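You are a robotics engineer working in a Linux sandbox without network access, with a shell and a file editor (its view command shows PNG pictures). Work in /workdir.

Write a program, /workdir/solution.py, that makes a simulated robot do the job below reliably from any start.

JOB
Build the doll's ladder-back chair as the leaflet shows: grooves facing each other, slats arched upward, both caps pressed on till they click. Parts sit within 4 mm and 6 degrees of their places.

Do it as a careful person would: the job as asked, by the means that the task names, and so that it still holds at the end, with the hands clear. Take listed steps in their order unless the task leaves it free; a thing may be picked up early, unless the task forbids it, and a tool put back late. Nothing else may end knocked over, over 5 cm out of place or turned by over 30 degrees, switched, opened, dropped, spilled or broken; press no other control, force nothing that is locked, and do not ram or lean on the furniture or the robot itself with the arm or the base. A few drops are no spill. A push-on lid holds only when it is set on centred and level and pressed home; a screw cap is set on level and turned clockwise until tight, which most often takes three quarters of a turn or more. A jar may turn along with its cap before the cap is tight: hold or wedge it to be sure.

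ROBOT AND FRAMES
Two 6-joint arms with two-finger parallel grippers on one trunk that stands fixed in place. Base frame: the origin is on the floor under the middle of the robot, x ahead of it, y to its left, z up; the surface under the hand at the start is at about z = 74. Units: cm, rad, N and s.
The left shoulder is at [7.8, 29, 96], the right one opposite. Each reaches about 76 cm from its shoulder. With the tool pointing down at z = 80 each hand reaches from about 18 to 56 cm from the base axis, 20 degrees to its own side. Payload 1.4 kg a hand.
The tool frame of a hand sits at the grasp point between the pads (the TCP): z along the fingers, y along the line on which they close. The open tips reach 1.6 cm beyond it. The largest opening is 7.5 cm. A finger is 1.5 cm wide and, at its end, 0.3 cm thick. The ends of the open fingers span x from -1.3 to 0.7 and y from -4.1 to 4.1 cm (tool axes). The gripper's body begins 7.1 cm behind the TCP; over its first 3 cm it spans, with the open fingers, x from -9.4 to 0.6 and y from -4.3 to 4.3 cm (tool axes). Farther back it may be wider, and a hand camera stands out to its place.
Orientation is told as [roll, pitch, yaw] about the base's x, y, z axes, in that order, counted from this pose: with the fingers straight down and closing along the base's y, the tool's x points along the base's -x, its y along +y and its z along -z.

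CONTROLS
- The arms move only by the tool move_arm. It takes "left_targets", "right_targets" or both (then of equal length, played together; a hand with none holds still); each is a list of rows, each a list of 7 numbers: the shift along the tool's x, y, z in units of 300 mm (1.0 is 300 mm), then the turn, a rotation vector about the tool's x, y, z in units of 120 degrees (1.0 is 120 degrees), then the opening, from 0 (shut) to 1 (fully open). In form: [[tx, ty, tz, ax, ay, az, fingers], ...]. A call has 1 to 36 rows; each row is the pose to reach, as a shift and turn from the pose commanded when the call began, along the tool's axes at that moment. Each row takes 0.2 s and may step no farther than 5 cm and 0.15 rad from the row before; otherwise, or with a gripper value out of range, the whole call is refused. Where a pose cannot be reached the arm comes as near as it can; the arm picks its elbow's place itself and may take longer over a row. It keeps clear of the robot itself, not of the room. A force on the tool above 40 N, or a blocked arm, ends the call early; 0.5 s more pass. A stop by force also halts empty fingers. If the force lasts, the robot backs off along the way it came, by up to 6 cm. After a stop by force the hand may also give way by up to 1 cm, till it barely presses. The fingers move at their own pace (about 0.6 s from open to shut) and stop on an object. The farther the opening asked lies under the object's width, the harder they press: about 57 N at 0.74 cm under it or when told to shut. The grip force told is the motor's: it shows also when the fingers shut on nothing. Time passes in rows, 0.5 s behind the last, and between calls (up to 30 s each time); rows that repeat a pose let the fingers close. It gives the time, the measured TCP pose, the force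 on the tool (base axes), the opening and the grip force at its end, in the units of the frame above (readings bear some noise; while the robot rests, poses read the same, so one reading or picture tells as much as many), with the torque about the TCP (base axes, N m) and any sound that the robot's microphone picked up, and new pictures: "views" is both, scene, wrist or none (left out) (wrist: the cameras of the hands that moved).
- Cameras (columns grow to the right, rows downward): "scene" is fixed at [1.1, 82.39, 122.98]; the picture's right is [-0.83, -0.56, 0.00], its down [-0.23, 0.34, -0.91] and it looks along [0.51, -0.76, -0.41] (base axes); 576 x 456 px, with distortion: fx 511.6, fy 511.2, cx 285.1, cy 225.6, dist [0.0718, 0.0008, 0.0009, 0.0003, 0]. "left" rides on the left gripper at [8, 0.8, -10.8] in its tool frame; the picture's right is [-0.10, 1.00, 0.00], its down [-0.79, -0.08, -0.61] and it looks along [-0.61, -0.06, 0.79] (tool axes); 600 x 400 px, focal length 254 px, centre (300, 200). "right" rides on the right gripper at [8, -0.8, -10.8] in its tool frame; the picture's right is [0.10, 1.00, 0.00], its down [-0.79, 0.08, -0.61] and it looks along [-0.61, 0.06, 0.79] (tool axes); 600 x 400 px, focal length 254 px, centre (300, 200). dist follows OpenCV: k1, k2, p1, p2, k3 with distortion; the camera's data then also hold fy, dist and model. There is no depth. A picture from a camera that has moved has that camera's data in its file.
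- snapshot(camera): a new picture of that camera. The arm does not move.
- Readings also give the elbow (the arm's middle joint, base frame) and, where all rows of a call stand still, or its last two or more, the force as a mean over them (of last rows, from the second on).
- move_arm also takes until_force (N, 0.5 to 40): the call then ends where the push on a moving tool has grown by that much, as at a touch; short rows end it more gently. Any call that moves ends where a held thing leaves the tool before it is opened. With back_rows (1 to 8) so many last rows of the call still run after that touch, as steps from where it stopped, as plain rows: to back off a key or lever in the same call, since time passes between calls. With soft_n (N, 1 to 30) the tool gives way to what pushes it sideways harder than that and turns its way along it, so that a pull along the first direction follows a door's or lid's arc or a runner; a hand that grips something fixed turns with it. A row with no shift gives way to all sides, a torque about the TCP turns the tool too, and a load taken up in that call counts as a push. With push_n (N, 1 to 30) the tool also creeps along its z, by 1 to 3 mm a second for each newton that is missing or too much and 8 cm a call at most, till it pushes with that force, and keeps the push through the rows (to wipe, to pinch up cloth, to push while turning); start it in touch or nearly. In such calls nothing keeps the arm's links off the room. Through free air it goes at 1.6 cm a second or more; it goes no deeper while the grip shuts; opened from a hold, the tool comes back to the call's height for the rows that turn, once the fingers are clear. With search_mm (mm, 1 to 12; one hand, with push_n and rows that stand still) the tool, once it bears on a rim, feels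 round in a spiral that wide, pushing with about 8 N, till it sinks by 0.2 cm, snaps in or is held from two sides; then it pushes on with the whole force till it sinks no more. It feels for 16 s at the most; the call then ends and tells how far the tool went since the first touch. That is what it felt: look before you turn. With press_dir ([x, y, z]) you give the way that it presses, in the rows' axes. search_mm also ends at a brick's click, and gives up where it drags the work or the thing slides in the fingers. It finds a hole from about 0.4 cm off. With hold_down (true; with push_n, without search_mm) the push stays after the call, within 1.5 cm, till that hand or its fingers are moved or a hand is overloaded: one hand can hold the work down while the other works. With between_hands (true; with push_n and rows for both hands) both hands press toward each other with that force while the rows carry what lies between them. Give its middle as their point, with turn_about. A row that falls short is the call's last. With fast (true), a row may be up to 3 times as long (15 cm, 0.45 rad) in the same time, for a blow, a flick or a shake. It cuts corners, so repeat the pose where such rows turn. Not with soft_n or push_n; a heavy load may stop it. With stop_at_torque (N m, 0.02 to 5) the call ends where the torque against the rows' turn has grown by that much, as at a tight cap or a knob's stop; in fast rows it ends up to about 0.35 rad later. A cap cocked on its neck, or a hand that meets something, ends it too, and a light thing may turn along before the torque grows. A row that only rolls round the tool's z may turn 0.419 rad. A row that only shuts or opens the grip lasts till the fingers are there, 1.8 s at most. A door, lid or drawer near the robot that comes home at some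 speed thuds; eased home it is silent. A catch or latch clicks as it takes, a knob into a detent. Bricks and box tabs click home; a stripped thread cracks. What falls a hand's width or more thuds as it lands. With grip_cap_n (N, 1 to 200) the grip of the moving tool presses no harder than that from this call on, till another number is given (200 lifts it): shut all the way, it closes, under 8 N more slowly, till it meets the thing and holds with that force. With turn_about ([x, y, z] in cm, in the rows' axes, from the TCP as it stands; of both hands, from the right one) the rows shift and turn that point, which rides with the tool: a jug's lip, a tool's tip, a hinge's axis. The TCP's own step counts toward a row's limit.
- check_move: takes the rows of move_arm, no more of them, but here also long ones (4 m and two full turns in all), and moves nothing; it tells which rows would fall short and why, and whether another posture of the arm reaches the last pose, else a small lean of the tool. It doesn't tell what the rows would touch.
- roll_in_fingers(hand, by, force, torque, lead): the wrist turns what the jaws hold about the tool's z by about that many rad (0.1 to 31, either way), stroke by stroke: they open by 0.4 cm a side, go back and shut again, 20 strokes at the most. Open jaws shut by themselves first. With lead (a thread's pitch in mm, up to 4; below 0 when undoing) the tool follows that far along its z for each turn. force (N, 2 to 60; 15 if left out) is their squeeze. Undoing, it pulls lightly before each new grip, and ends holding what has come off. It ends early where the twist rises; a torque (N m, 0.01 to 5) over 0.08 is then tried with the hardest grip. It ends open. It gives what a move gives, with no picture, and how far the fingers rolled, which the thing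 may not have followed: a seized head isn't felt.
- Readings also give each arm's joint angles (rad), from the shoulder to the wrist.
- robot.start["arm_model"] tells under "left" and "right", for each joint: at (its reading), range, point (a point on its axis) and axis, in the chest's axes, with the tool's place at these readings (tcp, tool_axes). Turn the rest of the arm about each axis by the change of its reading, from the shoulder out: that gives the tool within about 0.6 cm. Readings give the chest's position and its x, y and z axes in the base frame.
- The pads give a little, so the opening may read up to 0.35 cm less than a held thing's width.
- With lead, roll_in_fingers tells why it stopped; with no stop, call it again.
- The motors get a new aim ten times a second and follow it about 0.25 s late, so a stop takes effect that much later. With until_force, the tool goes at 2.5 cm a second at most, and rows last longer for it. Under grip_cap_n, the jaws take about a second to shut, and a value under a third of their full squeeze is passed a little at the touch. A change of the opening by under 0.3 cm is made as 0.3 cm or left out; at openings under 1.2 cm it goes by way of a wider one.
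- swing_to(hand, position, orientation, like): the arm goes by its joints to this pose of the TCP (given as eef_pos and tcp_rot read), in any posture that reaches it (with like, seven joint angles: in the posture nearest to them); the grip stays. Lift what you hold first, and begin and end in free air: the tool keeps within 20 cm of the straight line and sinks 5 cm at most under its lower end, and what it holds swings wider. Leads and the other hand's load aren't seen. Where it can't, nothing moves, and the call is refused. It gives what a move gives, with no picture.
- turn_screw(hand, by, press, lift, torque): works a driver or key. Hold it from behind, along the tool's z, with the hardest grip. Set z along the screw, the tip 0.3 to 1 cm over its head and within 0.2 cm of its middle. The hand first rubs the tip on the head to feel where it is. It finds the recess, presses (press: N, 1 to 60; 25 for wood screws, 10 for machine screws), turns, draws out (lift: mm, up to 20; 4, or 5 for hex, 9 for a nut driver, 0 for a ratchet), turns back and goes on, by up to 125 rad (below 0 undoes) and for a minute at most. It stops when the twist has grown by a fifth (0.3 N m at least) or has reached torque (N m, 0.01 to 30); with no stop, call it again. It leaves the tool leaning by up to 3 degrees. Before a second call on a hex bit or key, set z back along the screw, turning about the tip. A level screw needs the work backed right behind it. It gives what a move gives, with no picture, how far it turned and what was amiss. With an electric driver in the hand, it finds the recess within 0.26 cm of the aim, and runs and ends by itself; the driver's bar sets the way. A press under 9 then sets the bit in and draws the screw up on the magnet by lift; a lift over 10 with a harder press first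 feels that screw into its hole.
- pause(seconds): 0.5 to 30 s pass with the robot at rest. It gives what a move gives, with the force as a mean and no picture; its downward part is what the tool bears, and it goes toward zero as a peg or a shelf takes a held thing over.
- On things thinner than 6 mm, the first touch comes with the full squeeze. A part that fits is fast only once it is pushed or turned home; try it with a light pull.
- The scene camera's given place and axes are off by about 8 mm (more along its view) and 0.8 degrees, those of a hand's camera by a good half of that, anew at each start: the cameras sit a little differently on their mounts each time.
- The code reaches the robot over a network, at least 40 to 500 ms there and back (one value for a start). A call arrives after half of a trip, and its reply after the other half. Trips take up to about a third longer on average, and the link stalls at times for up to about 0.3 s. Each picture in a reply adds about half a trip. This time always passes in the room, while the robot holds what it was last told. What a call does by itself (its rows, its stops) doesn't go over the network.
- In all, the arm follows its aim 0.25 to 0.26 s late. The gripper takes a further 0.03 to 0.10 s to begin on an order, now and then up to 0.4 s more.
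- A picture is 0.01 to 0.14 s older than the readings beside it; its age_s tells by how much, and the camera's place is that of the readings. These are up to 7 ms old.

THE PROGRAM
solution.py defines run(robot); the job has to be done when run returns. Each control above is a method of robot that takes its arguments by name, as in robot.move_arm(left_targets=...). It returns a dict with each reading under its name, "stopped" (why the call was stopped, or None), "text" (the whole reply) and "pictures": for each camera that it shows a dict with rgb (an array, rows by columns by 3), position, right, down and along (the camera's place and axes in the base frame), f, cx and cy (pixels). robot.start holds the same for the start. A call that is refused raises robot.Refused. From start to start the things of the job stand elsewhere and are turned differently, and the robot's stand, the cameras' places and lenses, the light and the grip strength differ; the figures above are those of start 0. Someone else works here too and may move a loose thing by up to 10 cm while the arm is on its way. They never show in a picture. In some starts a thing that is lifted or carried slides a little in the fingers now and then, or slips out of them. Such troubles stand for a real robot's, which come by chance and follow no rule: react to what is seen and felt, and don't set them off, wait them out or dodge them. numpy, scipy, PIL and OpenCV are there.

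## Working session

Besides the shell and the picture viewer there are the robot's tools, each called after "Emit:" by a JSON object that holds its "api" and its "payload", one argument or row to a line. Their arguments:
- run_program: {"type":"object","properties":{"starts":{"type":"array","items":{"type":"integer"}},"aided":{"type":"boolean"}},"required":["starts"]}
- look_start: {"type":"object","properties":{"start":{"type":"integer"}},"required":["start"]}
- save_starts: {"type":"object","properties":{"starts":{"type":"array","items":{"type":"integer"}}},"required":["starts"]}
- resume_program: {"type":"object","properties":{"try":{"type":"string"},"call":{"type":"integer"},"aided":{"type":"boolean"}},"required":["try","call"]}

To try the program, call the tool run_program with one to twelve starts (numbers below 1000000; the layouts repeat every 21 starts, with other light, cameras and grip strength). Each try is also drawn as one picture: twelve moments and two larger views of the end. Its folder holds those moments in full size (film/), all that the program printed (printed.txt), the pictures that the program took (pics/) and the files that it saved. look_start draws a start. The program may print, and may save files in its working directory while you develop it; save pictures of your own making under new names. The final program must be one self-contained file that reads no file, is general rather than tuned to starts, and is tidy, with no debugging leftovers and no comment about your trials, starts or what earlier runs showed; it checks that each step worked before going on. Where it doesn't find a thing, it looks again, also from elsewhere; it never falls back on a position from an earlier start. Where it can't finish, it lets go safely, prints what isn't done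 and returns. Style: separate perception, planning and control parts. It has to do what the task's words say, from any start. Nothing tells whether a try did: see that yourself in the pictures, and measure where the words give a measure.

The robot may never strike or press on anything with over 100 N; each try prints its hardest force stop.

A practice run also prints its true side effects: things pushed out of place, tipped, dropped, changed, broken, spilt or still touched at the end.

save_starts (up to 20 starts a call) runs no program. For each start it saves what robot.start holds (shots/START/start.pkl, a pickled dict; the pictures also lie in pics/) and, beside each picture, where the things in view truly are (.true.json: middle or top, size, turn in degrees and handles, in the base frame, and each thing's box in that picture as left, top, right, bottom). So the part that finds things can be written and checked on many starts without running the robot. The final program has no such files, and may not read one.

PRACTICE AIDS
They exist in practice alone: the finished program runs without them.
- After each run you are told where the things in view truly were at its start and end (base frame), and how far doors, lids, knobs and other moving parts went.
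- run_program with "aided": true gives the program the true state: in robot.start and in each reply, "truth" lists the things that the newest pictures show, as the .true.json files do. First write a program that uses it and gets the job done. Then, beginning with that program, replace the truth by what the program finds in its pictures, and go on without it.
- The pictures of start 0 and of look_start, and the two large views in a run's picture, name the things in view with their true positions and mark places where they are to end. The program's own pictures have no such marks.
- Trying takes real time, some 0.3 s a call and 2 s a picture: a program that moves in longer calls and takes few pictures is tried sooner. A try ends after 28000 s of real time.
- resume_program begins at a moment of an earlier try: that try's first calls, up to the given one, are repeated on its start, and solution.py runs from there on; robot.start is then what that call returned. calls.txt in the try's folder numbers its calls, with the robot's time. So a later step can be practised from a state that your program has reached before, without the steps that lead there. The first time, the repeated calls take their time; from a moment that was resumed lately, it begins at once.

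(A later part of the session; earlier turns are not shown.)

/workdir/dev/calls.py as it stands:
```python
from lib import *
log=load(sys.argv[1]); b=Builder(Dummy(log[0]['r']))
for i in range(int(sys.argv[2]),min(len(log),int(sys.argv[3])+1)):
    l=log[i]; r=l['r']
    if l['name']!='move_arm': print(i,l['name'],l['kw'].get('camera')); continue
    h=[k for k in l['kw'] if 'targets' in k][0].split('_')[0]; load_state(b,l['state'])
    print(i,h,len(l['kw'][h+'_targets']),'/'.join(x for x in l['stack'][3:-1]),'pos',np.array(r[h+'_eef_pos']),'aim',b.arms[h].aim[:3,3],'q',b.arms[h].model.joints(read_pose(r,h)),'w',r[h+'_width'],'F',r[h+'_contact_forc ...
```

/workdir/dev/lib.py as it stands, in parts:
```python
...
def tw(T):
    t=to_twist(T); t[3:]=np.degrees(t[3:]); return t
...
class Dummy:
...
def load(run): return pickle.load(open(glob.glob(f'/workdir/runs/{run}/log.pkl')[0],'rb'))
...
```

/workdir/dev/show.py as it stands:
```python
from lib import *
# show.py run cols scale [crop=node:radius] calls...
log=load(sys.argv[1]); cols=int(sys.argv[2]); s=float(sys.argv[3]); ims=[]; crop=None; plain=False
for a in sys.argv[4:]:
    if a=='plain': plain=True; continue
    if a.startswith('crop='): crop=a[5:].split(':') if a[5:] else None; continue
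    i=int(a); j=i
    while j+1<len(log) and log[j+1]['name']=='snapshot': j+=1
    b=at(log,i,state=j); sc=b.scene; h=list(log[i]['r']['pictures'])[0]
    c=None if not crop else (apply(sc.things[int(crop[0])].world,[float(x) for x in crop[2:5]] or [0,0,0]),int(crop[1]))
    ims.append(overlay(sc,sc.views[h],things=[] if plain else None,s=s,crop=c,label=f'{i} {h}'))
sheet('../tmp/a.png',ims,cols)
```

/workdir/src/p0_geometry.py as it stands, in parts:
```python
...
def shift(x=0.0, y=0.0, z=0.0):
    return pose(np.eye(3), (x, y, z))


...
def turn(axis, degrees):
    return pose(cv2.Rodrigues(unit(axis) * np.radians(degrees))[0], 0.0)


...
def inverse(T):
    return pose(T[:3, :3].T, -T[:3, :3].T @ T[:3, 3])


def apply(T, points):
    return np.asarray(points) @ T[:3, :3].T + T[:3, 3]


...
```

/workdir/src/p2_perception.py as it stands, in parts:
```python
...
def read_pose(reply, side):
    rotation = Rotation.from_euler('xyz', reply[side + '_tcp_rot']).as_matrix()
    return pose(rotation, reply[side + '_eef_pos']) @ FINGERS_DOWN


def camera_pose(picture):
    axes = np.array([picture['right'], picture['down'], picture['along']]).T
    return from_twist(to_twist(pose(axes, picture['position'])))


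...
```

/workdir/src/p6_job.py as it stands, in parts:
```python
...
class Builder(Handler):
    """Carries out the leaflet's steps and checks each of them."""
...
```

View /workdir/tmp/a.png

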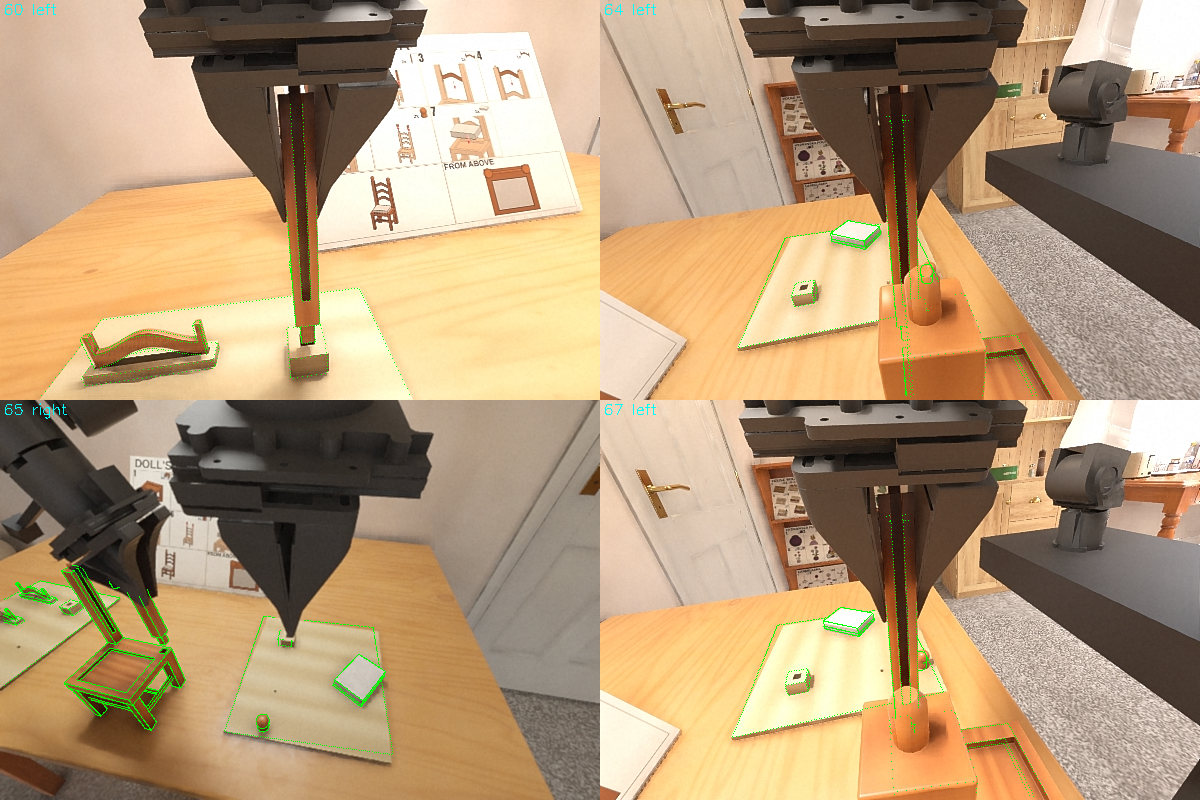

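```bash
cd /workdir/dev; export OMP_NUM_THREADS=1 OPENBLAS_NUM_THREADS=1; python show.py 013_start1 2 1 435 436 && cp ../tmp/a.png ../tmp/b.png; python show.py 013_start11 2 1 316 317 500 501; python -c "
import cv2,numpy as np
cv2.imwrite('../tmp/a.png',np.vstack([cv2.imread('../tmp/b.png'),cv2.imread('../tmp/a.png')]))"; python calls.py 013_start1 431 452 | grep -v snap;  python calls.py 013_start11 312 330 | grep -v snap; python calls.py 013_start11 495 507 | grep -v snap
```

```text
431 right 9 fit_pad/offer/settle pos [34.42  1.92 86.61] aim [34.35  1.53 85.92] q [ 0.9   0.4   1.59 -2.31  0.12  1.52] w 5.51 F [-0.5, 1.0, -0.6] 
434 right 9 fit_pad/engage/settle pos [34.46  1.99 86.18] aim [34.37  1.52 85.42] q [ 0.89  0.41  1.61 -2.34  0.13  1.53] w 5.51 F [0.0, 1.0, 0.4] 
437 right 25 fit_pad/engage/follow pos [34.6   1.89 85.79] aim [34.35  1.48 84.46] q [ 0.89  0.41  1.62 -2.35  0.13  1.51] w 5.51 F [-0.5, 0.0, 3.5] 
440 right 10 fit_pad/engage/settle pos [34.39  2.02 86.15] aim [34.31  1.56 85.37] q [ 0.9   0.41  1.61 -2.33  0.13  1.52] w 5.51 F [0.0, 0.3, -0.4] 
443 right 25 fit_pad/engage/follow pos [34.59  1.87 85.79] aim [34.37  1.48 84.45] q [ 0.89  0.41  1.61 -2.35  0.13  1.52] w 5.51 F [-0.8, -0.8, 5.1] 
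446 right 10 fit_pad/engage/settle pos [34.5   2.   86.14] aim [34.35  1.54 85.37] q [ 0.89  0.41  1.6  -2.33  0.13  1.53] w 5.51 F [0.5, -0.1, 0.7] 
449 right 9 fit_pad/engage/settle pos [34.51  1.98 86.17] aim [34.39  1.5  85.35] q [ 0.89  0.41  1.6  -2.33  0.13  1.53] w 5.51 F [-0.2, -0.3, 0.5] 
452 right 9 fit_pad/engage/settle pos [34.39  1.89 86.02] aim [34.37  1.47 85.32] q [ 0.89  0.41  1.61 -2.33  0.13  1.53] w 5.51 F [0.0, -0.2, 0.2] 
312 right 8 fit_pad/offer/settle pos [34.56 -2.3  86.19] aim [34.41 -2.44 85.67] q [ 0.81  0.32  1.72 -2.34  0.17  1.52] w 5.52 F [0.8, -0.3, 0.8] 
315 right 9 fit_pad/engage/settle pos [34.52 -2.25 85.72] aim [34.41 -2.4  85.2 ] q [ 0.81  0.32  1.74 -2.37  0.17  1.53] w 5.52 F [-0.1, -1.0, -0.4] 
318 right 9 fit_pad/engage/settle pos [34.51 -2.25 85.73] aim [34.42 -2.4  85.19] q [ 0.81  0.32  1.74 -2.37  0.17  1.52] w 5.52 F [-1.3, 1.0, 1.1] 
321 right 9 fit_pad/engage/settle pos [34.53 -2.27 85.75] aim [34.44 -2.38 85.22] q [ 0.81  0.32  1.74 -2.37  0.17  1.51] w 5.52 F [-0.4, 0.6, 0.6] 
324 right 9 fit_pad/engage/settle pos [34.54 -2.31 85.69] aim [34.44 -2.37 85.22] q [ 0.8   0.32  1.75 -2.38  0.18  1.52] w 5.52 F [-0.8, -0.8, 0.1] 
327 right 9 fit_pad/engage/settle pos [34.5  -2.28 85.58] aim [34.44 -2.34 85.23] q [ 0.8   0.32  1.75 -2.38  0.18  1.52] w 5.52 F [-0.5, -0.1, 0.8] 
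330 right 9 fit_pad/engage/settle pos [34.49 -2.24 85.64] aim [34.46 -2.33 85.31] q [ 0.81  0.32  1.75 -2.39  0.17  1.52] w 5.52 F [0.0, -0.9, -0.2] 
495 right 25 fit_pad/engage/follow pos [33.66 -3.04 85.07] aim [33.61 -3.19 84.39] q [ 0.72  0.32  1.76 -2.36 -0.15 -1.49] w 5.52 F [1.0, 0.4, 3.0] 
498 right 4 fit_pad/glide pos [33.66 -3.06 85.09] aim [33.34 -3.4  84.53] q [ 0.72  0.32  1.77 -2.36 -0.15 -1.48] w 5.52 F [0.1, 0.5, 4.0] 
499 right 2 fit_pad/let_go/open pos [33.9  -2.82 85.26] aim [33.34 -3.4  84.53] q [ 0.72  0.31  1.77 -2.38 -0.15 -1.48] w 6.3 F [1.9, 0.6, 1.1] 
502 right 2 fit_pad/follow pos [34.12 -2.69 85.48] aim [33.34 -3.52 84.7 ] q [ 0.72  0.31  1.77 -2.39 -0.14 -1.49] w 7.29 F [-0.1, -0.7, 3.7] 
503 right 6 fit_pad/glide pos [34.12 -2.69 85.44] aim [33.2  -3.68 83.91] q [ 0.72  0.31  1.78 -2.39 -0.14 -1.49] w 7.31 F [-0.3, -0.6, 7.1] 
504 right 6 fit_pad/glide pos [33.99 -2.87 85.39] aim [32.73 -4.2  83.91] q [ 0.72  0.29  1.81 -2.43 -0.14 -1.49] w 7.31 F [0.0, 0.2, 6.1] 
505 right 4 fit_pad/glide pos [33.96 -2.79 85.43] aim [33.13 -3.76 84.1 ] q [ 0.72  0.29  1.8  -2.42 -0.14 -1.49] w 7.33 F [-2.2, -1.5, 2.7] 
506 right 5 fit_pad/withdraw/glide pos [32.69 -3.64 88.14] aim [32.66 -3.29 88.76] q [ 0.72  0.21  1.78 -2.28 -0.14 -1.5 ] w 7.5 F [0.7, -1.4, -0.3] 
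```

View /workdir/tmp/a.png

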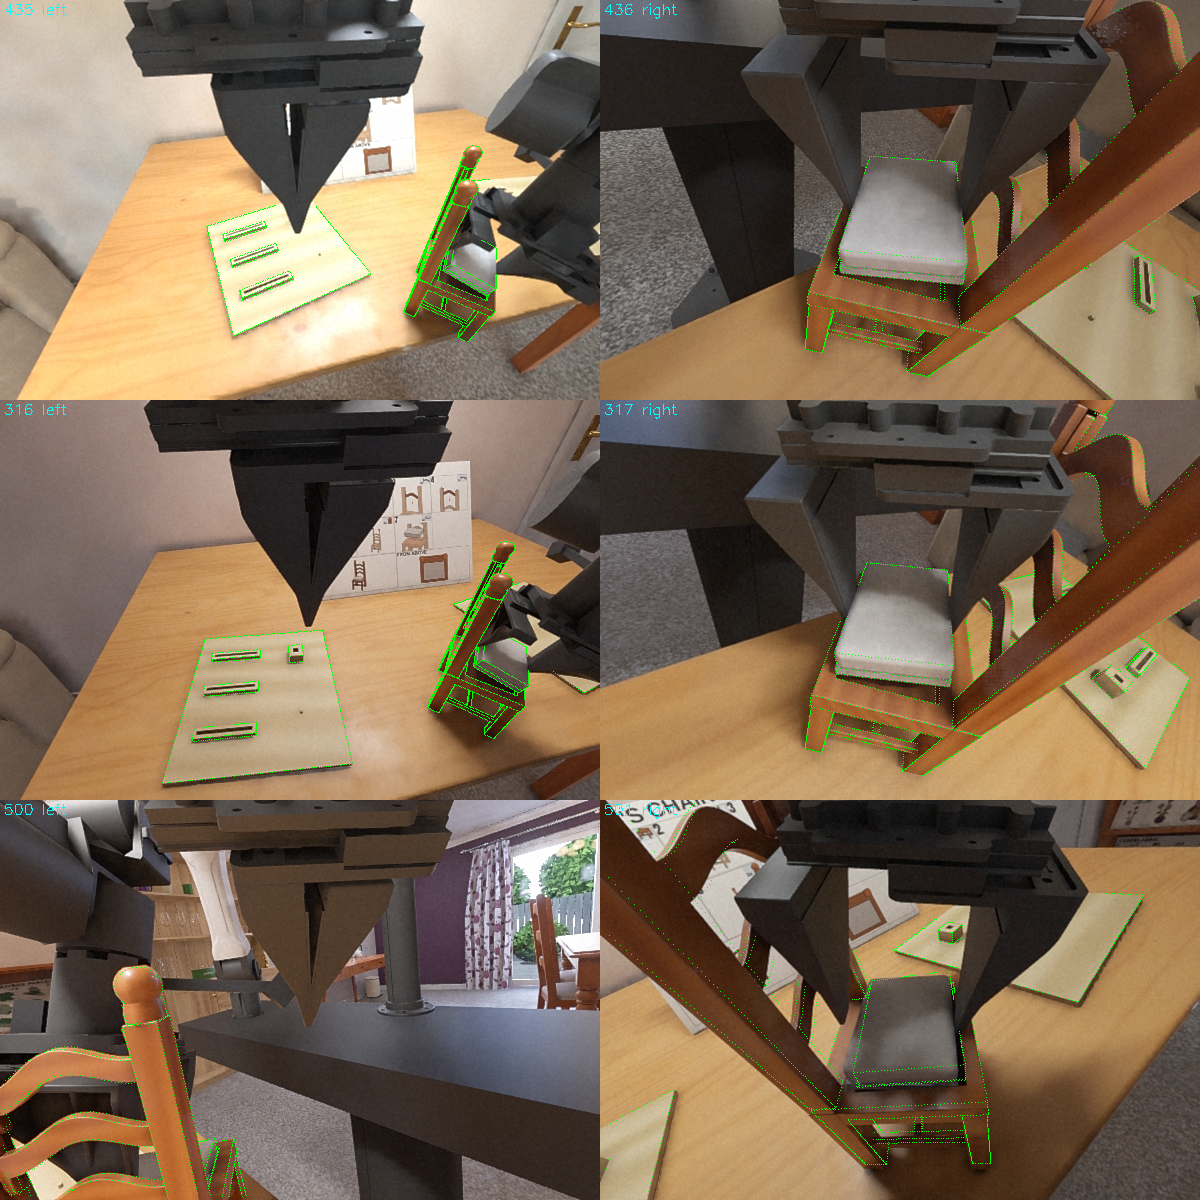

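```bash
cd /workdir/dev; export OMP_NUM_THREADS=1 OPENBLAS_NUM_THREADS=1; cat > t.py <<'EOF'
from lib import *
for run,rng in (('013_start1',range(428,450)),('013_start11',range(312,324)),('013_start12',range(89,101)),('013_start7',range(100,130))):
    log=load(run); b=Builder(Dummy(log[0]['r'])); print(run)
    for i in rng:
        l=log[i]
        if l['name']!='snapshot': continue
        (h,p),=l['r']['pictures'].items()
        j=i
        while log[j]['name']!='move_arm': j-=1
        k=i
        while log[k]['name']!='move_arm': k+=1
        if h+'_targets' not in log[j]['kw']: continue
        A=read_pose(log[j]['r'],h); B=camera_pose(p)@inverse(b.scene.hands[h].mount)
        print(i,h,log[j]['stack'][-2],B[:3,3]-A[:3,3],tw(inverse(A)@B)[3:])
print({k:v for k,v in p.items() if k!='rgb'})
EOF
python t.py
```

```text
013_start1
430 right settle [ 0.15 -0.15 -0.07] [-0.07  0.04 -0.02]
433 right settle [ 0.18 -0.13 -0.08] [-0.08  0.05 -0.  ]
436 right settle [ 0.15 -0.16 -0.04] [-0.11  0.08 -0.12]
439 right follow [ 0.18 -0.14 -0.06] [-0.05  0.07 -0.07]
442 right settle [ 0.17 -0.15 -0.07] [-0.05  0.09 -0.06]
445 right follow [ 0.2  -0.16 -0.05] [-0.02  0.12 -0.09]
448 right settle [ 0.17 -0.14 -0.06] [-0.08  0.05 -0.09]
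013_start11
314 right settle [-0.08 -0.18 -0.03] [ 0.03 -0.21 -0.  ]
317 right settle [-0.09 -0.21 -0.03] [ 0.03 -0.18 -0.03]
320 right settle [-0.07 -0.21 -0.  ] [-0.01 -0.2   0.03]
323 right settle [-0.09 -0.19 -0.  ] [-0.04 -0.2  -0.08]
013_start12
90 left settle [-0.03 -0.    0.05] [ 0.09  0.02 -0.05]
93 left follow [-0.06  0.04 -0.  ] [0.01 0.02 0.01]
96 left settle [-0.03  0.03  0.03] [ 0.06 -0.03 -0.04]
99 left follow [-0.05  0.03  0.06] [ 0.05 -0.01 -0.03]
013_start7
102 left settle [-0.07  0.07 -0.03] [-0.01  0.02 -0.08]
105 left follow [-0.08  0.06 -0.04] [ 0.01  0.05 -0.04]
108 left settle [-0.07  0.06 -0.04] [ 0.02 -0.02 -0.01]
111 left follow [-0.08  0.03 -0.01] [ 0.01  0.02 -0.05]
114 left settle [-0.06  0.06 -0.04] [ 0.12  0.01 -0.03]
117 left follow [-0.05  0.03 -0.01] [-0.03 -0.06 -0.08]
120 left settle [-0.07  0.06 -0.04] [-0.02  0.04 -0.06]
123 left follow [-0.07  0.06 -0.05] [0.11 0.02 0.  ]
126 left settle [-0.07  0.07 -0.03] [ 0.05 -0.02 -0.03]
129 left follow [-0.06  0.06 -0.01] [-0.03 -0.04 -0.03]
{'position': array([38.37,  7.49, 96.23]), 'right': array([ 1.  , -0.06,  0.07]), 'down': array([-0.08, -0.28,  0.96]), 'along': array([-0.04, -0.96, -0.28]), 'f': 253.7, 'cx': 300.0, 'cy': 200.0, 'age_s': 0.039}
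```

```bash
cd /workdir; sed -n '/^\[285\]/,/^\[427\]/p' runs/013_start2/dbg.txt | grep -v approach | cut -c1-200 | head -50; echo; sed -n '/^\[23\]/,/^\[60\]/p' runs/013_start18/dbg.txt | cut -c1-170 | head -16; cd dev; export OMP_NUM_THREADS=1 OPENBLAS_NUM_THREADS=1; python show.py 013_start2 4 1 crop=0:150:0:3.6:14 323 324 357 363 366 372 426 427
```

```text
[285] sits slat 0.15 1.28 frL78 poL77 poL64 slL54 poR71 poR76 slR68 boR64 boL75 paL58 caL72 caR74
[285] cap right [ -0.39   0.     2.03   0.   155.     0.  ] 0.0
[292] grip 1.69 [-0.13  0.07  0.48] [0.1  0.   0.05 0.   0.   0.  ]
[300] offer [0.57 0.03 1.34] [   0.42    0.01    1.85    0.09 -152.58    0.36] frR58 poR71 poR70 slR77 slR72 slR71 frL62 poL69 poL73 slL36 slL67 slL58 boR70 boL73 paL62 caR79 caL63 caR71
[303] offer [-0.06 -0.16  0.81] frR65 poR74 poR75 slR77 slR74 slR72 frL63 poL70 poL73 slL41 slL65 slL61 caR72 caL78
[306] hover [-0.03 -0.12  0.5 ] [ 0.03 -0.61  0.19] slL40
[309] DOWN [-0.02 -0.19 -0.26] [ 1.   1.  -0.2] slL45
[312] press 4 [ 0.01 -0.11 -0.72] [0.6 1.  4.7] 1.91 0.35
[315] press 8 [-0.02  0.   -0.78] [0.2 0.8 8.4] 1.7 0.51
[318] surprise 3 [('frame', np.float64(0.45), np.float64(0.59)), ('post', np.float64(0.71), np.float64(0.72)), ('post', np.float64(0.76), np.float64(0.75)), ('slat', np.float64(0.77), np.float64(0.78)
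[318] press 12 [-0.02 -0.07 -0.82] [ 0.3  0.  11.9] 3.83 0.72
[319]     heard: snap
[324] cap left [ -0.44  -0.16   1.96 -25.24 143.12   7.96] 0.0
[331] grip 1.68 [-0.73 -0.28  0.79] [ 0.13 -0.    0.   -0.    0.   -0.  ]
[339] surprise 3 [('cap', np.float64(0.08), np.float64(0.8))]
[339] astray ['slat', 'cap'] frL69 poL69 slL61 slL59 slL61 caL04 frL68 poL71 slL38 slL62 slL58 poR39 slR40 boL72 paL61 caL86 caR80
[339] offer [-0.14 -0.3   1.97] [   0.49   -0.01    1.64   24.96 -141.8    -8.39] frL69 poL69 slL61 slL59 slL61 caL04 frL68 poL71 slL38 slL62 slL58 poR39 slR40 boL72 paL61 caL86 caR80
[339] surprise 6 [('post', np.float64(0.75), np.float64(0.72)), ('slat', np.float64(0.33), np.float64(0.51))]
[342] offer [-0.22 -1.4   0.55] frL67 poL63 slL54 caL65 poR72 slR54 caR62 caL81
[345] hover [-0.1   0.05  0.47] [-0.23 -0.85  0.43] slR52
[348] DOWN [-0.05  0.01  0.21] [-0.2 -0.7  0.7] slR52
[351] hover [ 0.   -0.04  0.45] [-0.19 -0.4   0.71] slR51
[354] surprise 6 [('cap', np.float64(0.48), np.float64(0.6))]
[354] DOWN [-0.36  0.13 -0.29] [1.2 0.  0.4] slR51
[357] press 4 [ 0.11  0.05 -0.72] [ 1.1 -0.6  4.7] 5.46 0.93
[360] press 8 [ 0.05  0.08 -0.85] [0.  0.5 6.9] 2.05 0.65
[363] astray ['post', 'slat'] frL65 poL32 poL79 slL61 slL52 slL49 caL55 frL65 poL79 slL61 slL52 slL48 caL55 poR79 slR09 poR79 caL74 caR49
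[363] press 12 [ 0.03  0.07 -0.85] [ 0.6 -1.4 11. ] 3.08 0.81
[366] astray ['post', 'slat'] frL63 poL35 poL78 slL58 slL53 slL47 caL56 poR79 slR11 poR79 caL73 caR48
[366] press 15 [ 0.01  0.11 -0.85] [-0.3 -0.4 13.5] 2.5 0.93
[367]     heard: snap
[372] pad right [   0.55   -0.      2.46 -177.27    0.     31.26] 0.0
[381] grip 5.5 [-0.32  0.37  1.22] [-0.02 -0.   -0.01  0.   -0.    0.  ]
[385]     stopped in row 15 (right hand): the held thing left the tool; the commanded pose is now the measured one
[385] TROUBLE stopped in row 15 (right hand): the held thing left the tool; the commanded pose is now the measured one
[389] surprise 3 [('frame', np.float64(0.32), np.float64(0.63)), ('post', np.float64(0.59), np.float64(0.67)), ('post', np.float64(0.78), np.float64(0.77)), ('slat', np.float64(0.65), np.float64(0.57)
[389] surprise 3 [('board', np.float64(0.34), np.float64(0.7))]
[389]    try pad 0.85 0.62 [ 42.82 -26.25  75.64] 0.0
[389]    try pad 0.82 0.62 [ 42.83 -26.24  75.64] 0.0
[389]    try pad 0.49 0.34 [ 42.21 -18.26  75.63] 0.0
[389]    try pad 0.46 0.37 [ 41.19 -17.62  75.64] 0.0
[389] find pad True [ 42.82 -26.25  75.64] 16.52 0.0
[389] pad right [ -0.28   0.     2.43   0.   170.     0.  ] 0.0
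[396] grip 5.5 [0.34 0.24 0.9 ] [-0.02 -0.    0.06  0.    0.    0.  ]
[403] surprise 3 [('frame', np.float64(0.42), np.float64(0.72)), ('slat', np.float64(0.65), np.float64(0.71)), ('slat', np.float64(0.5), np.float64(0.75))]
[403] astray ['cap'] frR42 poR21 poR20 slR54 slR67 slR12 frR72 slR70 slR74 frL61 poL63 poL74 slL44 slL64 slL60 caL40 caL53 boL71 paR67 boR75 boR77 paL54 boL75
[403] offer [ 1.47 -0.6   2.32] [   0.11   -0.01    2.36   -0.92 -169.68    0.08] frR42 poR21 poR20 slR54 slR67 slR12 frR72 slR70 slR74 frL61 poL63 poL74 slL44 slL64 slL60 caL40 caL53 boL71 paR67 boR7
[403] surprise 3 [('frame', np.float64(0.73), np.float64(0.73)), ('post', np.float64(0.34), np.float64(0.78)), ('post', np.float64(0.81), np.float64(0.81)), ('slat', np.float64(0.72), np.float64(0.71)
[406] offer [ 0.16 -0.11  0.79] frR70 poR79 slR84 slR82 slR09 caR85 frR70 poR79 slR84 slR82 caR84 frL56 poL64 poL77 slL51 slL69 slL62 caL55 caL51 paR68 paL54
[409] hover [-0.    0.01  0.55] [-0.11  0.07  0.12] slR15

[23]    try frame 0.84 0.66 [57.88  2.5  78.25] 0.0
[23] find frame True [57.88  2.5  78.25] -146.34 0.0
[23] shove left [ 4.43 -1.55  9.68] 56.34 [35.5  1. ]
[26] approach frame [-0.22  0.58 -1.12  0.35 -0.53 -0.79] frL74 poL74 boL80 paL70 caL82
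[28] approach frame [-0.02  0.06 -0.17 -0.47 -0.07  0.18] frL73 poL74 boL79 paL70 caL81
[30] grip 1.04 [-0.69  0.61  0.95] [-0.17  0.   -0.22 -0.   -0.    0.  ]
[37] post right [   0.      0.     10.2  -172.13    0.     52.63] 0.0
[40] approach post [-4.07  0.38 -7.12 -0.13  0.35 -1.26] poR81 boR73
[42] approach post [-0.16  0.16 -0.17  0.08 -0.86  0.21] poR82 boR72 paR53
[44] approach post [ 0.05 -0.04 -0.15  0.13 -0.04  0.14] poR83 boR69 paR57
[46] grip 1.4 [-0.12  0.05  1.19] [-0.03 -0.   -0.    0.    0.    0.  ]
[54] surprise 3 [('frame', np.float64(0.33), np.float64(0.77))]
[54] offer [2.35 1.78 0.88] [   4.73   -0.26    9.22 -172.17    3.11   48.12] poL80 slL74 slL75 slL77 boL76 poR71 slR61 slR59 slR55 boR69 frL77 poR58 frR78 boL79 paL70 po
[57] surprise 3 [('frame', np.float64(0.35), np.float64(0.58))]
[57] surprise 6 [('post', np.float64(0.42), np.float64(0.56))]
[57] offer [3.07 1.73 0.86] frL58 poR55 frR55 poL56
```

View /workdir/tmp/a.png

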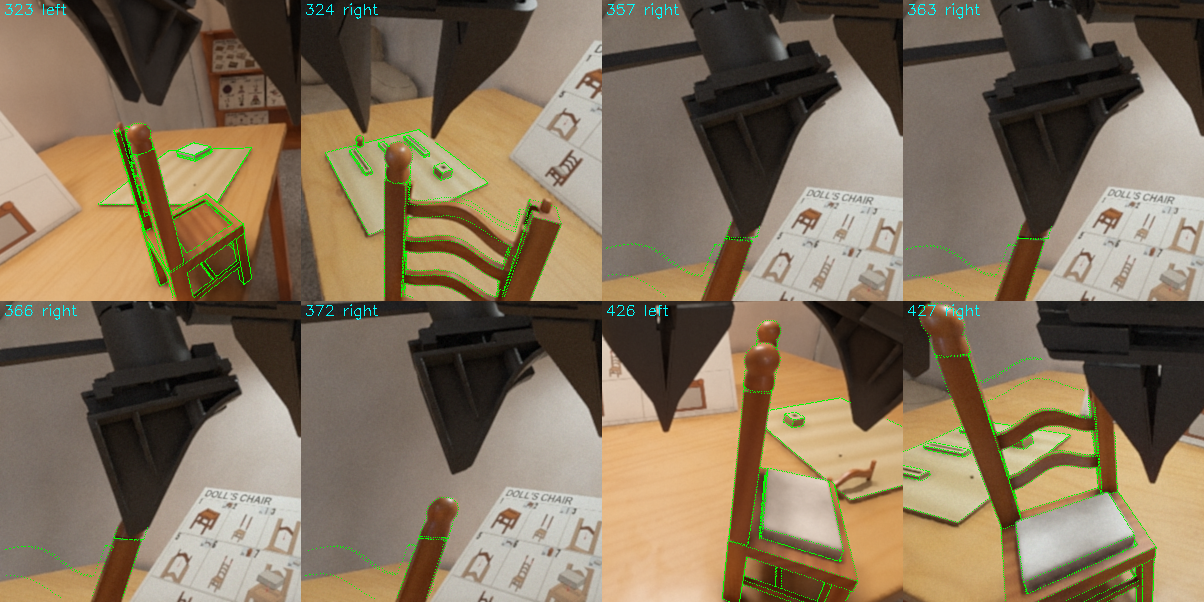

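```bash
cd /workdir/dev; export OMP_NUM_THREADS=1 OPENBLAS_NUM_THREADS=1; cat > truth.py <<'EOF'
from lib import *
log=load(sys.argv[1]); last=None; F=None; cur={}
for i,l in enumerate(log):
    tr=l['r'].get('truth')
    if not tr or i<int(sys.argv[2]) or i>int(sys.argv[3]): continue
    if len(sys.argv)>4: print(tr[0]); break
    fr=[t for t in tr if 'frame' in t['name']]
    if not fr: continue
    g=lambda t:np.array(t.get('middle',t.get('middle_cm')),float)
    yaw=[v for k,v in fr[0].items() if 'turn' in k][0]
    F=shift(*g(fr[0]))@turn(Z,yaw)
    rows=[(t['name'].split()[-1][:2],apply(inverse(F),g(t))) for t in tr if t['name'].split()[-1] in('post','slat','cap','pad')]
    rows=sorted([(n,p) for n,p in rows if np.hypot(p[0],p[1])<8],key=lambda r:(r[0],round(r[1][0]/3),r[1][2]))
    v=np.concatenate([g(fr[0])]+[p for _,p in rows])
    if last is None or len(v)!=len(last) or np.abs(v-last).max()>0.16:
        j=i
        while log[j]['name']=='snapshot': j-=1
        print(i,'/'.join(log[j].get('stack',[])[-3:-1]),'F %.1f %.1f %.1f %d'%(*g(fr[0]),yaw),' '.join('%s(%.1f %.1f %.1f)'%(n,p[0],p[1]-3.59,p[2]) for n,p in rows)); last=v
EOF
python truth.py 013_start2 50 60 x; python truth.py 013_start2 118 430 | cut -c1-210
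```

```text
{'name': 'doll chair frame', 'centre': [36.0, 0.5, 78.2], 'size': [10.0, 8.8, 8.5], 'yaw': -90.0, 'tilt': 0, 'foot_top_z': [74.0, 82.5]}Traceback (most recent call last):
  File "/workdir/dev/truth.py", line 10, in <module>
    yaw=[v for k,v in fr[0].items() if 'turn' in k][0]
        ~~~~~~~~~~~~~~~~~~~~~~~~~~~~~~~~~~~~~~~~~~~^^^
IndexError: list index out of range
```

```bash
cd /workdir/dev; export OMP_NUM_THREADS=1 OPENBLAS_NUM_THREADS=1; cat > truth.py <<'EOF'
from lib import *
log=load(sys.argv[1]); last=None; F=None; cur={}
for i,l in enumerate(log):
    tr=l['r'].get('truth')
    if not tr or i<int(sys.argv[2]) or i>int(sys.argv[3]): continue
    fr=[t for t in tr if 'frame' in t['name']]
    if not fr: continue
    g=lambda t:np.array(t['centre'],float)
    yaw=fr[0].get('yaw',0)
    F=shift(*g(fr[0]))@turn(Z,yaw)
    rows=[(t['name'].split()[-1][:2],apply(inverse(F),g(t)),t['tilt']) for t in tr if t['name'].split()[-1] in('post','slat','cap','pad')]
    rows=sorted([r for r in rows if np.hypot(*r[1][:2])<8],key=lambda r:(r[0],round(r[1][0]/3),r[1][2]))
    now={(n,round(p[0]/3),round(p[2]/3.6-.25)*(n=='sl')):p for n,p,_ in rows}; now['f']=g(fr[0])
    if any(k not in cur or np.abs(cur[k]-p).max()>0.19 for k,p in now.items()):
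        j=i
        while log[j]['name']=='snapshot': j-=1
        print(i,'/'.join(log[j].get('stack',[])[-3:-1]),'F %.1f %.1f %.1f %d t%d'%(*g(fr[0]),yaw,fr[0]['tilt']),' '.join('%s(%.1f %.1f %.1f t%d)'%(n,p[0],p[1]-3.59,p[2],t) for n,p,t in rows).replace('0.0','0').replace('-0 ','0 ')); cur.update(now)
EOF
python truth.py 013_start2 118 430 | cut -c1-230
```

```text
118 fit_post/press F 35.7 0.0 78.3 -89 t1 po(-4.0 0 10.2 t1) po(4.4 -0.2 10.2 t1)
121 swing_chair/follow F 36.0 -0.6 78.2 -42 t0 po(-4.2 0 10.2 t0) po(4.0 -0.1 10.3 t2)
139 travel/follow F 36.0 -0.6 78.2 -42 t0 po(-4.2 0 10.2 t0) po(4.2 0 10.2 t0) sl(0.1 0 21.7 t10)
141 offer/settle F 36.0 -0.6 78.2 -42 t0 po(-4.2 0 10.2 t0) po(4.2 0 10.2 t0) sl(0.1 0 20.6 t9)
147 engage/settle F 36.0 -0.6 78.2 -42 t0 po(-4.2 0 10.2 t0) po(4.2 0 10.2 t0) sl(-0.1 0 19.9 t6)
150 engage/follow F 36.0 -0.6 78.2 -42 t0 po(-4.2 0 10.2 t0) po(4.2 0.1 10.3 t1) sl(0.3 -0.1 19.4 t5)
153 engage/settle F 36.0 -0.6 78.2 -42 t0 po(-4.2 0 10.2 t0) po(4.2 0 10.2 t0) sl(0.2 -0.1 20 t6)
156 engage/settle F 36.0 -0.6 78.2 -42 t0 po(-4.2 0 10.2 t0) po(4.2 0 10.2 t0) sl(0 -0.1 19.9 t6)
159 engage/follow F 36.0 -0.6 78.2 -42 t0 po(-4.2 0 10.2 t0) po(4.3 0 10.3 t1) sl(0.3 -0.1 19.4 t5)
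162 engage/settle F 36.0 -0.6 78.2 -42 t0 po(-4.2 0 10.2 t0) po(4.2 0 10.2 t0) sl(0.2 -0.2 20.1 t6)
165 engage/follow F 36.0 -0.6 78.2 -42 t0 po(-4.3 0 10.3 t0) po(4.2 0.1 10.3 t1) sl(-0.1 -0.2 19.0 t6)
168 engage/follow F 36.0 -0.6 78.2 -42 t0 po(-4.3 0 10.3 t0) po(4.4 0.1 10.3 t2) sl(0 -0.2 18.4 t6)
171 thread_slat/glide F 36.0 -0.6 78.2 -42 t0 po(-4.4 0 10.3 t1) po(4.2 0.1 10.3 t0) sl(-0.3 -0.2 18.0 t1)
172 thread_slat/glide F 36.0 -0.6 78.2 -42 t0 po(-4.3 -0.1 10.3 t1) po(4.4 0.1 10.3 t1) sl(-0.2 -0.3 14.4 t2)
175 let_go/open F 36.0 -0.6 78.2 -42 t0 po(-4.5 0 10.3 t2) po(4.4 0.1 10.3 t2) sl(-0.2 0 10.8 t2)
185 push_home/glide F 36.0 -0.5 78.3 -42 t1 po(-4.2 0.3 10.2 t2) po(4.2 0.4 10.2 t2) sl(0.1 0.2 8.0 t2)
186 push_home/press F 36.0 -0.6 78.2 -42 t0 po(-4.3 0 10.2 t0) po(4.2 0 10.2 t0) sl(0 0 8.1 t0)
204 travel/follow F 36.0 -0.6 78.2 -42 t0 po(-4.3 0 10.2 t0) po(4.2 0 10.2 t0) sl(0 0 8.1 t0) sl(-0.1 0 21.6 t7)
206 offer/settle F 36.0 -0.6 78.2 -42 t0 po(-4.3 0 10.2 t0) po(4.2 0 10.2 t0) sl(0 0 8.1 t0) sl(0.1 0 20.9 t5)
209 offer/settle F 36.0 -0.6 78.2 -42 t0 po(-4.3 0 10.2 t0) po(4.2 0 10.2 t0) sl(0 0 8.1 t0) sl(0 -0.1 20.5 t6)
212 engage/settle F 36.0 -0.6 78.2 -42 t0 po(-4.3 0 10.2 t0) po(4.2 0 10.2 t0) sl(0 0 8.1 t0) sl(0 -0.1 19.8 t6)
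215 engage/follow F 36.0 -0.6 78.2 -42 t0 po(-4.3 0 10.2 t0) po(4.2 0.1 10.3 t1) sl(0.1 0.1 8.1 t0) sl(0.3 -0.1 19.4 t5)
218 engage/settle F 36.0 -0.6 78.2 -42 t0 po(-4.3 0 10.2 t0) po(4.2 0 10.2 t0) sl(0 0 8.1 t0) sl(0.2 -0.1 19.9 t6)
221 engage/follow F 36.0 -0.6 78.2 -42 t0 po(-4.3 0 10.3 t0) po(4.2 0.1 10.3 t1) sl(0 0 8.1 t0) sl(0 -0.3 19.0 t6)
224 engage/follow F 36.0 -0.6 78.2 -42 t0 po(-4.2 0 10.3 t1) po(4.4 0.1 10.3 t2) sl(0.1 0.1 8.1 t0) sl(0.2 -0.2 18.8 t5)
227 engage/settle F 36.0 -0.6 78.2 -42 t0 po(-4.2 0 10.2 t0) po(4.2 0.1 10.3 t1) sl(-0.1 0.1 8.1 t0) sl(0.5 -0.1 19.9 t6)
230 engage/settle F 36.0 -0.6 78.2 -42 t0 po(-4.2 0 10.2 t0) po(4.2 0 10.2 t0) sl(-0.1 0.1 8.1 t0) sl(0.3 -0.1 19.9 t6)
233 engage/settle F 36.0 -0.6 78.2 -42 t0 po(-4.2 0 10.2 t0) po(4.2 0 10.2 t0) sl(-0.1 0.1 8.1 t0) sl(-0.2 -0.1 20 t6)
236 engage/follow F 36.0 -0.6 78.2 -42 t0 po(-4.3 0 10.3 t0) po(4.2 0.1 10.3 t1) sl(-0.1 0.1 8.1 t0) sl(0 -0.1 19.0 t6)
239 engage/follow F 36.0 -0.6 78.3 -42 t0 po(-4.3 0 10.2 t0) po(4.4 0.1 10.2 t2) sl(-0.1 0.1 8.0 t0) sl(0.1 -0.1 18.3 t5)
242 thread_slat/glide F 36.0 -0.6 78.2 -42 t0 po(-4.3 0 10.3 t1) po(4.2 0.1 10.3 t1) sl(-0.1 0.1 8.1 t0) sl(-0.2 -0.1 18.1 t0)
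243 thread_slat/glide F 36.0 -0.6 78.2 -42 t0 po(-4.3 0 10.3 t1) po(4.4 0.1 10.3 t1) sl(-0.1 0.1 8.1 t0) sl(-0.2 -0.1 14.8 t1)
246 let_go/open F 36.0 -0.6 78.2 -42 t0 po(-4.4 0 10.3 t1) po(4.4 0.1 10.3 t1) sl(-0.1 0.1 8.1 t0) sl(-0.2 0 11.7 t1)
261 travel/follow F 36.0 -0.6 78.2 -42 t0 po(-4.4 0 10.3 t1) po(4.4 0.1 10.3 t1) sl(-0.1 0.1 8.1 t0) sl(-0.2 0 11.7 t1) sl(0.3 0.2 22.7 t9)
263 offer/settle F 36.0 -0.6 78.2 -42 t0 po(-4.4 0 10.3 t1) po(4.4 0.1 10.3 t1) sl(-0.1 0.1 8.1 t0) sl(-0.2 0 11.7 t1) sl(0.4 0.3 20.9 t9)
266 offer/settle F 36.0 -0.6 78.2 -42 t0 po(-4.4 0 10.3 t1) po(4.4 0.1 10.3 t1) sl(-0.1 0.1 8.1 t0) sl(-0.2 0 11.7 t1) sl(0.3 0 20.5 t6)
269 engage/settle F 36.0 -0.6 78.2 -42 t0 po(-4.4 0 10.3 t1) po(4.4 0.1 10.3 t1) sl(-0.1 0.1 8.1 t0) sl(-0.2 0 11.7 t1) sl(0.3 0 20.1 t6)
272 engage/follow F 36.0 -0.6 78.2 -42 t0 po(-4.3 0 10.3 t1) po(4.4 0.1 10.3 t2) sl(-0.1 0.1 8.1 t0) sl(-0.2 0 11.7 t0) sl(0.1 -0.1 19.0 t6)
275 engage/follow F 36.0 -0.6 78.2 -42 t0 po(-4.4 0 10.3 t1) po(4.4 0.1 10.3 t1) sl(-0.1 0.1 8.1 t0) sl(-0.2 0 11.7 t0) sl(-0.1 0 18.0 t6)
279 thread_slat/glide F 36.0 -0.6 78.2 -42 t0 po(-4.4 0 10.3 t1) po(4.4 0.1 10.3 t1) sl(-0.1 0.1 8.1 t0) sl(-0.2 0 11.7 t0) sl(-0.2 -0.1 15.7 t1)
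282 let_go/open F 36.0 -0.6 78.2 -42 t0 po(-4.4 0 10.3 t1) po(4.4 0.1 10.3 t1) sl(-0.1 0.1 8.1 t0) sl(-0.2 0 11.7 t0) sl(-0.2 -0.1 15.3 t0)
296 travel/follow F 36.0 -0.6 78.2 -42 t0 ca(-3.3 0.1 22.4 t1) po(-4.4 0 10.3 t1) po(4.4 0.1 10.3 t1) sl(-0.1 0.1 8.1 t0) sl(-0.2 0 11.7 t0) sl(-0.2 -0.1 15.3 t0)
298 offer/settle F 36.0 -0.6 78.2 -42 t0 ca(-4.1 0.2 20.7 t2) po(-4.4 0 10.3 t1) po(4.4 0.1 10.3 t1) sl(-0.1 0.1 8.1 t0) sl(-0.2 0 11.7 t0) sl(-0.2 -0.1 15.3 t0)
301 offer/settle F 36.0 -0.6 78.2 -42 t0 ca(-4.6 -0.2 20.2 t3) po(-4.4 0 10.3 t1) po(4.4 0.1 10.3 t1) sl(-0.1 0.1 8.1 t0) sl(-0.2 0 11.7 t0) sl(-0.2 -0.1 15.3 t0)
304 engage/settle F 36.0 -0.6 78.2 -42 t0 ca(-4.6 -0.2 19.9 t2) po(-4.4 0 10.3 t1) po(4.4 0.1 10.3 t1) sl(-0.1 0.1 8.1 t0) sl(-0.2 0 11.7 t0) sl(-0.2 -0.1 15.3 t0)
307 engage/follow F 36.0 -0.6 78.2 -42 t0 ca(-4.6 -0.2 19.1 t2) po(-4.4 0 10.3 t1) po(4.4 0.1 10.3 t1) sl(-0.1 0.1 8.1 t0) sl(-0.2 0 11.7 t0) sl(-0.2 -0.1 15.3 t0)
310 fit_cap/press F 36.0 -0.6 78.2 -42 t0 ca(-4.4 -0.3 18.7 t3) po(-4.3 -0.1 10.3 t1) po(4.4 0.1 10.3 t2) sl(-0.1 0 8.1 t1) sl(-0.2 -0.1 11.7 t1) sl(-0.2 -0.3 15.3 t1)
313 fit_cap/press F 36.0 -0.6 78.2 -42 t0 ca(-4.4 -0.6 18.6 t3) po(-4.4 -0.2 10.3 t2) po(4.4 0.1 10.3 t2) sl(-0.1 0 8.1 t1) sl(-0.2 -0.2 11.7 t2) sl(-0.1 -0.3 15.3 t2)
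318 fit_cap/press F 36.0 -0.6 78.2 -42 t0 ca(-4.5 -0.7 18.6 t4) po(-4.3 -0.3 10.2 t3) po(4.4 0.1 10.3 t2) sl(-0.1 0 8.1 t1) sl(-0.2 -0.3 11.7 t3) sl(-0.2 -0.5 15.3 t4)
319 fit_cap/press F 36.0 -0.6 78.2 -42 t0 ca(-4.3 -1.0 18.5 t5) po(-4.3 -0.5 10.2 t4) po(4.4 0 10.3 t2) sl(0 -0.1 8.1 t2) sl(-0.2 -0.4 11.7 t4) sl(-0.1 -0.8 15.3 t5)
321 let_go/open F 36.0 -0.6 78.2 -42 t0 ca(-4.6 0.2 18.6 t2) po(-4.4 0.1 10.3 t2) po(4.3 0 10.3 t1) sl(-0.2 0 8.1 t0) sl(-0.2 0 11.7 t0) sl(-0.3 -0.3 15.0 t5)
335 travel/follow F 36.0 -0.6 78.2 -42 t0 ca(-4.6 0.2 18.6 t2) ca(4.5 -0.2 21.8 t2) po(-4.4 0.1 10.3 t2) po(4.3 0 10.3 t1) sl(-0.2 0 8.1 t0) sl(-0.2 0 11.7 t0) sl(-0.3 -0.3 15.0 t5)
336 travel/follow F 36.0 -0.6 78.2 -42 t0 ca(-4.6 0.2 18.6 t2) ca(4.6 -0.3 21.9 t2) po(-4.4 0.1 10.3 t2) po(4.3 0 10.3 t1) sl(-0.2 0 8.1 t0) sl(-0.2 0 11.7 t0) sl(-0.3 -0.3 15.0 t5)
337 offer/settle F 36.0 -0.6 78.2 -42 t0 ca(-4.6 0.2 18.6 t2) ca(4.6 -0.3 21.1 t2) po(-4.4 0.1 10.3 t2) po(4.3 0 10.3 t1) sl(-0.2 0 8.1 t0) sl(-0.2 0 11.7 t0) sl(-0.3 -0.3 15.0 t5)
340 offer/settle F 36.0 -0.6 78.2 -42 t0 ca(-4.6 0.2 18.6 t2) ca(4.1 -1.4 20.1 t3) po(-4.4 0.1 10.3 t2) po(4.3 0 10.3 t1) sl(-0.2 0 8.1 t0) sl(-0.2 0 11.7 t0) sl(-0.3 -0.3 15.0 t5)
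343 engage/settle F 36.0 -0.6 78.2 -42 t0 ca(-4.6 0.2 18.6 t2) ca(4.2 0.1 19.9 t4) po(-4.4 0.1 10.3 t2) po(4.3 0 10.3 t1) sl(-0.2 0 8.1 t0) sl(-0.2 0 11.7 t0) sl(-0.3 -0.3 15.0 t5)
346 engage/follow F 36.0 -0.6 78.2 -42 t0 ca(-4.6 0.2 18.6 t2) ca(4.3 0 19.6 t4) po(-4.4 0.1 10.3 t2) po(4.3 0 10.3 t1) sl(-0.2 0 8.1 t0) sl(-0.2 0 11.7 t0) sl(-0.3 -0.3 15.0 t5)
349 engage/settle F 36.0 -0.6 78.2 -42 t0 ca(-4.6 0.2 18.6 t2) ca(4.4 -0.1 19.8 t4) po(-4.4 0.1 10.3 t2) po(4.3 0 10.3 t1) sl(-0.2 0 8.1 t0) sl(-0.2 0 11.7 t0) sl(-0.3 -0.3 15.0 t5)
352 engage/follow F 36.0 -0.6 78.2 -42 t0 ca(-4.7 0.1 18.6 t2) ca(4.4 -0.1 19.0 t4) po(-4.5 0 10.3 t2) po(4.3 0 10.3 t1) sl(-0.2 0 8.1 t0) sl(-0.2 0 11.7 t0) sl(-0.3 -0.4 15.0 t5)
355 fit_cap/press F 36.0 -0.6 78.3 -42 t1 ca(-4.3 0 18.5 t0) ca(4.8 0.1 18.6 t4) po(-4.2 0 10.2 t0) po(4.5 0.1 10.2 t2) sl(0 0 8.1 t1) sl(1.4 -1.5 8.7 t76) sl(-0.1 0 11.7 t1)
356 fit_cap/press F 36.0 -0.6 78.3 -42 t1 ca(-4.3 0 18.5 t0) ca(4.8 0.1 18.6 t4) po(-4.2 0 10.2 t0) po(4.5 0.1 10.2 t2) sl(0 0 8.1 t1) sl(-0.1 0 11.7 t1) sl(5.5 -3.4 8.9 t132)
358 fit_cap/press F 36.0 -0.6 78.3 -42 t0 ca(-4.7 0 18.5 t2) ca(4.4 0.1 18.5 t2) po(-4.5 0 10.2 t2) po(4.2 0.1 10.1 t1) sl(-0.2 0 8.0 t0) sl(-0.3 0 11.6 t1)
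368 fit_cap/press F 36.0 -0.6 78.2 -42 t0 ca(-4.7 0 18.5 t2) ca(4.4 0.1 18.5 t1) po(-4.5 0 10.3 t2) po(4.2 0.1 10.3 t1) sl(-0.2 0 8.1 t0) sl(-0.4 0 11.8 t0)
369 let_go/open F 36.0 -0.6 78.2 -42 t0 ca(-4.6 0.1 18.5 t1) ca(4.5 0.1 18.5 t1) po(-4.4 0 10.3 t1) po(4.3 0 10.3 t1) sl(-0.2 0 8.1 t0) sl(-0.2 0 11.8 t0)
399 travel/follow F 36.0 -0.6 78.2 -42 t0 ca(-4.6 0.1 18.5 t1) ca(4.5 0.1 18.5 t1) pa(1.4 -5.3 7.9 t12) po(-4.4 0 10.3 t1) po(4.3 0 10.3 t1) sl(-0.2 0 8.1 t0) sl(-0.2 0 11.8 t0)
401 offer/settle F 36.0 -0.6 78.2 -42 t0 ca(-4.6 0.1 18.5 t1) ca(4.5 0.1 18.5 t1) pa(1.3 -4.9 8.0 t14) po(-4.4 0 10.3 t1) po(4.3 0 10.3 t1) sl(-0.2 0 8.1 t0) sl(-0.2 0 11.8 t0)
404 offer/settle F 36.0 -0.6 78.2 -42 t0 ca(-4.6 0.1 18.5 t1) ca(4.5 0.1 18.5 t1) pa(0.2 -4.5 6.6 t14) po(-4.4 0 10.3 t1) po(4.3 0 10.3 t1) sl(-0.2 0 8.1 t0) sl(-0.2 0 11.8 t0)
407 engage/settle F 36.0 -0.6 78.2 -42 t0 ca(-4.6 0.1 18.5 t1) ca(4.5 0.1 18.5 t1) pa(0 -4.4 6.4 t14) po(-4.4 0 10.3 t1) po(4.3 0 10.3 t1) sl(-0.2 0 8.1 t0) sl(-0.2 0 11.8 t0)
410 engage/follow F 36.0 -0.6 78.2 -42 t0 ca(-4.6 0 18.5 t1) ca(4.5 0.1 18.5 t1) pa(0 -4.5 5.4 t14) po(-4.4 0 10.3 t1) po(4.3 0 10.3 t1) sl(-0.1 0 8.1 t0) sl(-0.2 0 11.7 t0)
414 let_go/open F 36.0 -0.6 78.2 -41 t0 ca(-4.2 0 18.5 t0) ca(4.2 -0.1 18.5 t0) pa(0 -4.3 4.9 t6) po(-4.2 0 10.2 t0) po(4.2 -0.1 10.2 t0) sl(0 0 8.1 t0) sl(0 0 11.7 t0)
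417 fit_pad/follow F 36.0 -0.5 78.2 -40 t0 ca(-4.0 0.5 18.6 t2) ca(4.4 0.4 18.6 t2) pa(0 -4.4 4.6 t0) po(-4.1 0.2 10.3 t2) po(4.3 0.2 10.3 t2) sl(0.1 0.2 8.1 t2) sl(0.1 0.3 11.8 t2)
418 fit_pad/glide F 36.0 -0.5 78.2 -40 t0 ca(-4.1 0.2 18.5 t1) ca(4.2 0.2 18.5 t1) pa(0 -4.4 4.6 t0) po(-4.1 0.1 10.3 t1) po(4.2 0.1 10.3 t1) sl(0 0.1 8.1 t1) sl(0.1 0.2 11.7 t1)
419 fit_pad/glide F 36.0 -0.5 78.2 -40 t0 ca(-4.2 0 18.5 t0) ca(4.3 0 18.5 t0) pa(0 -4.4 4.6 t0) po(-4.2 0 10.2 t0) po(4.3 0 10.3 t0) sl(0.1 0 8.1 t0) sl(0.1 0 11.7 t0)
```

```bash
cd /workdir/dev; export OMP_NUM_THREADS=1 OPENBLAS_NUM_THREADS=1; sed -n '/^\[199\]/,/^\[249\]/p' ../runs/013_start2/dbg.txt | cut -c1-150 | grep -v surpr; python show.py 013_start2 3 2 crop=0:110:0:3.6:22 234 237 240 235 238 241
```

```text
[199] grip 0.38 [-0.48  0.16  0.41] [ 0.08 -0.    0.   -0.    0.   -0.  ]
[208] offer [0.13 0.19 1.54] [  1.25   0.09   2.89 172.8   -0.61 -45.85] frL76 poL80 poL76 slL46 poR75 poR81 slR55 boR64 boL73 slR76 slL66 paL59 caL75
[211] offer [-0.01 -0.16  1.05] frL77 poL79 poL76 slL45 poR76 poR81 slR76 slL68
[214] hover [-0.07 -0.09  0.37] [-0.09  0.31 -0.21] slL49
[217] DOWN [ 0.11 -0.1   0.  ] [ 1.3 -0.6  2.1] slL46
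[220] astray ['slat'] frL76 poL77 poL75 slL37 poR76 poR81 slR77 slL67
[220] hover [0.19 0.01 0.46] [ 0.09 -0.01 -0.03] slL37
[223] DOWN [-0.22 -0.15 -0.45] [0.8 0.  0.7] slL45
[226] astray ['slat'] frL77 poL80 poL78 slL29 frL77 poL80 poL77 poR77 poR77 slR77 slL72
[226] DOWN [-0.11 -0.17  0.03] [ 1.6 -0.1  3.8] slL29
[229] hover [0.3  0.03 0.35] [-0.19  0.21  0.64] slL44
[232] hover [ 0.23 -0.02  0.45] [-0.   -0.06 -0.59] slL47
[235] hover [-0.12 -0.05  0.48] [ 0.05  0.25 -0.25] slL50
[238] DOWN [-0.21 -0.05 -0.5 ] [0.7 0.  1.2] slL44
[241] DOWN [-0.13  0.01 -0.36] [ 0.  -1.   0.8] slL67
[245] slid 5.19 [ 0.09 -0.03 -4.35] [-0.4 -0.1  0.1]
[249] astray ['slat'] frL78 poL72 poL70 slL37 poR71 poR79 slR53 boR55 boL75 paL60 caL72 caR67
```

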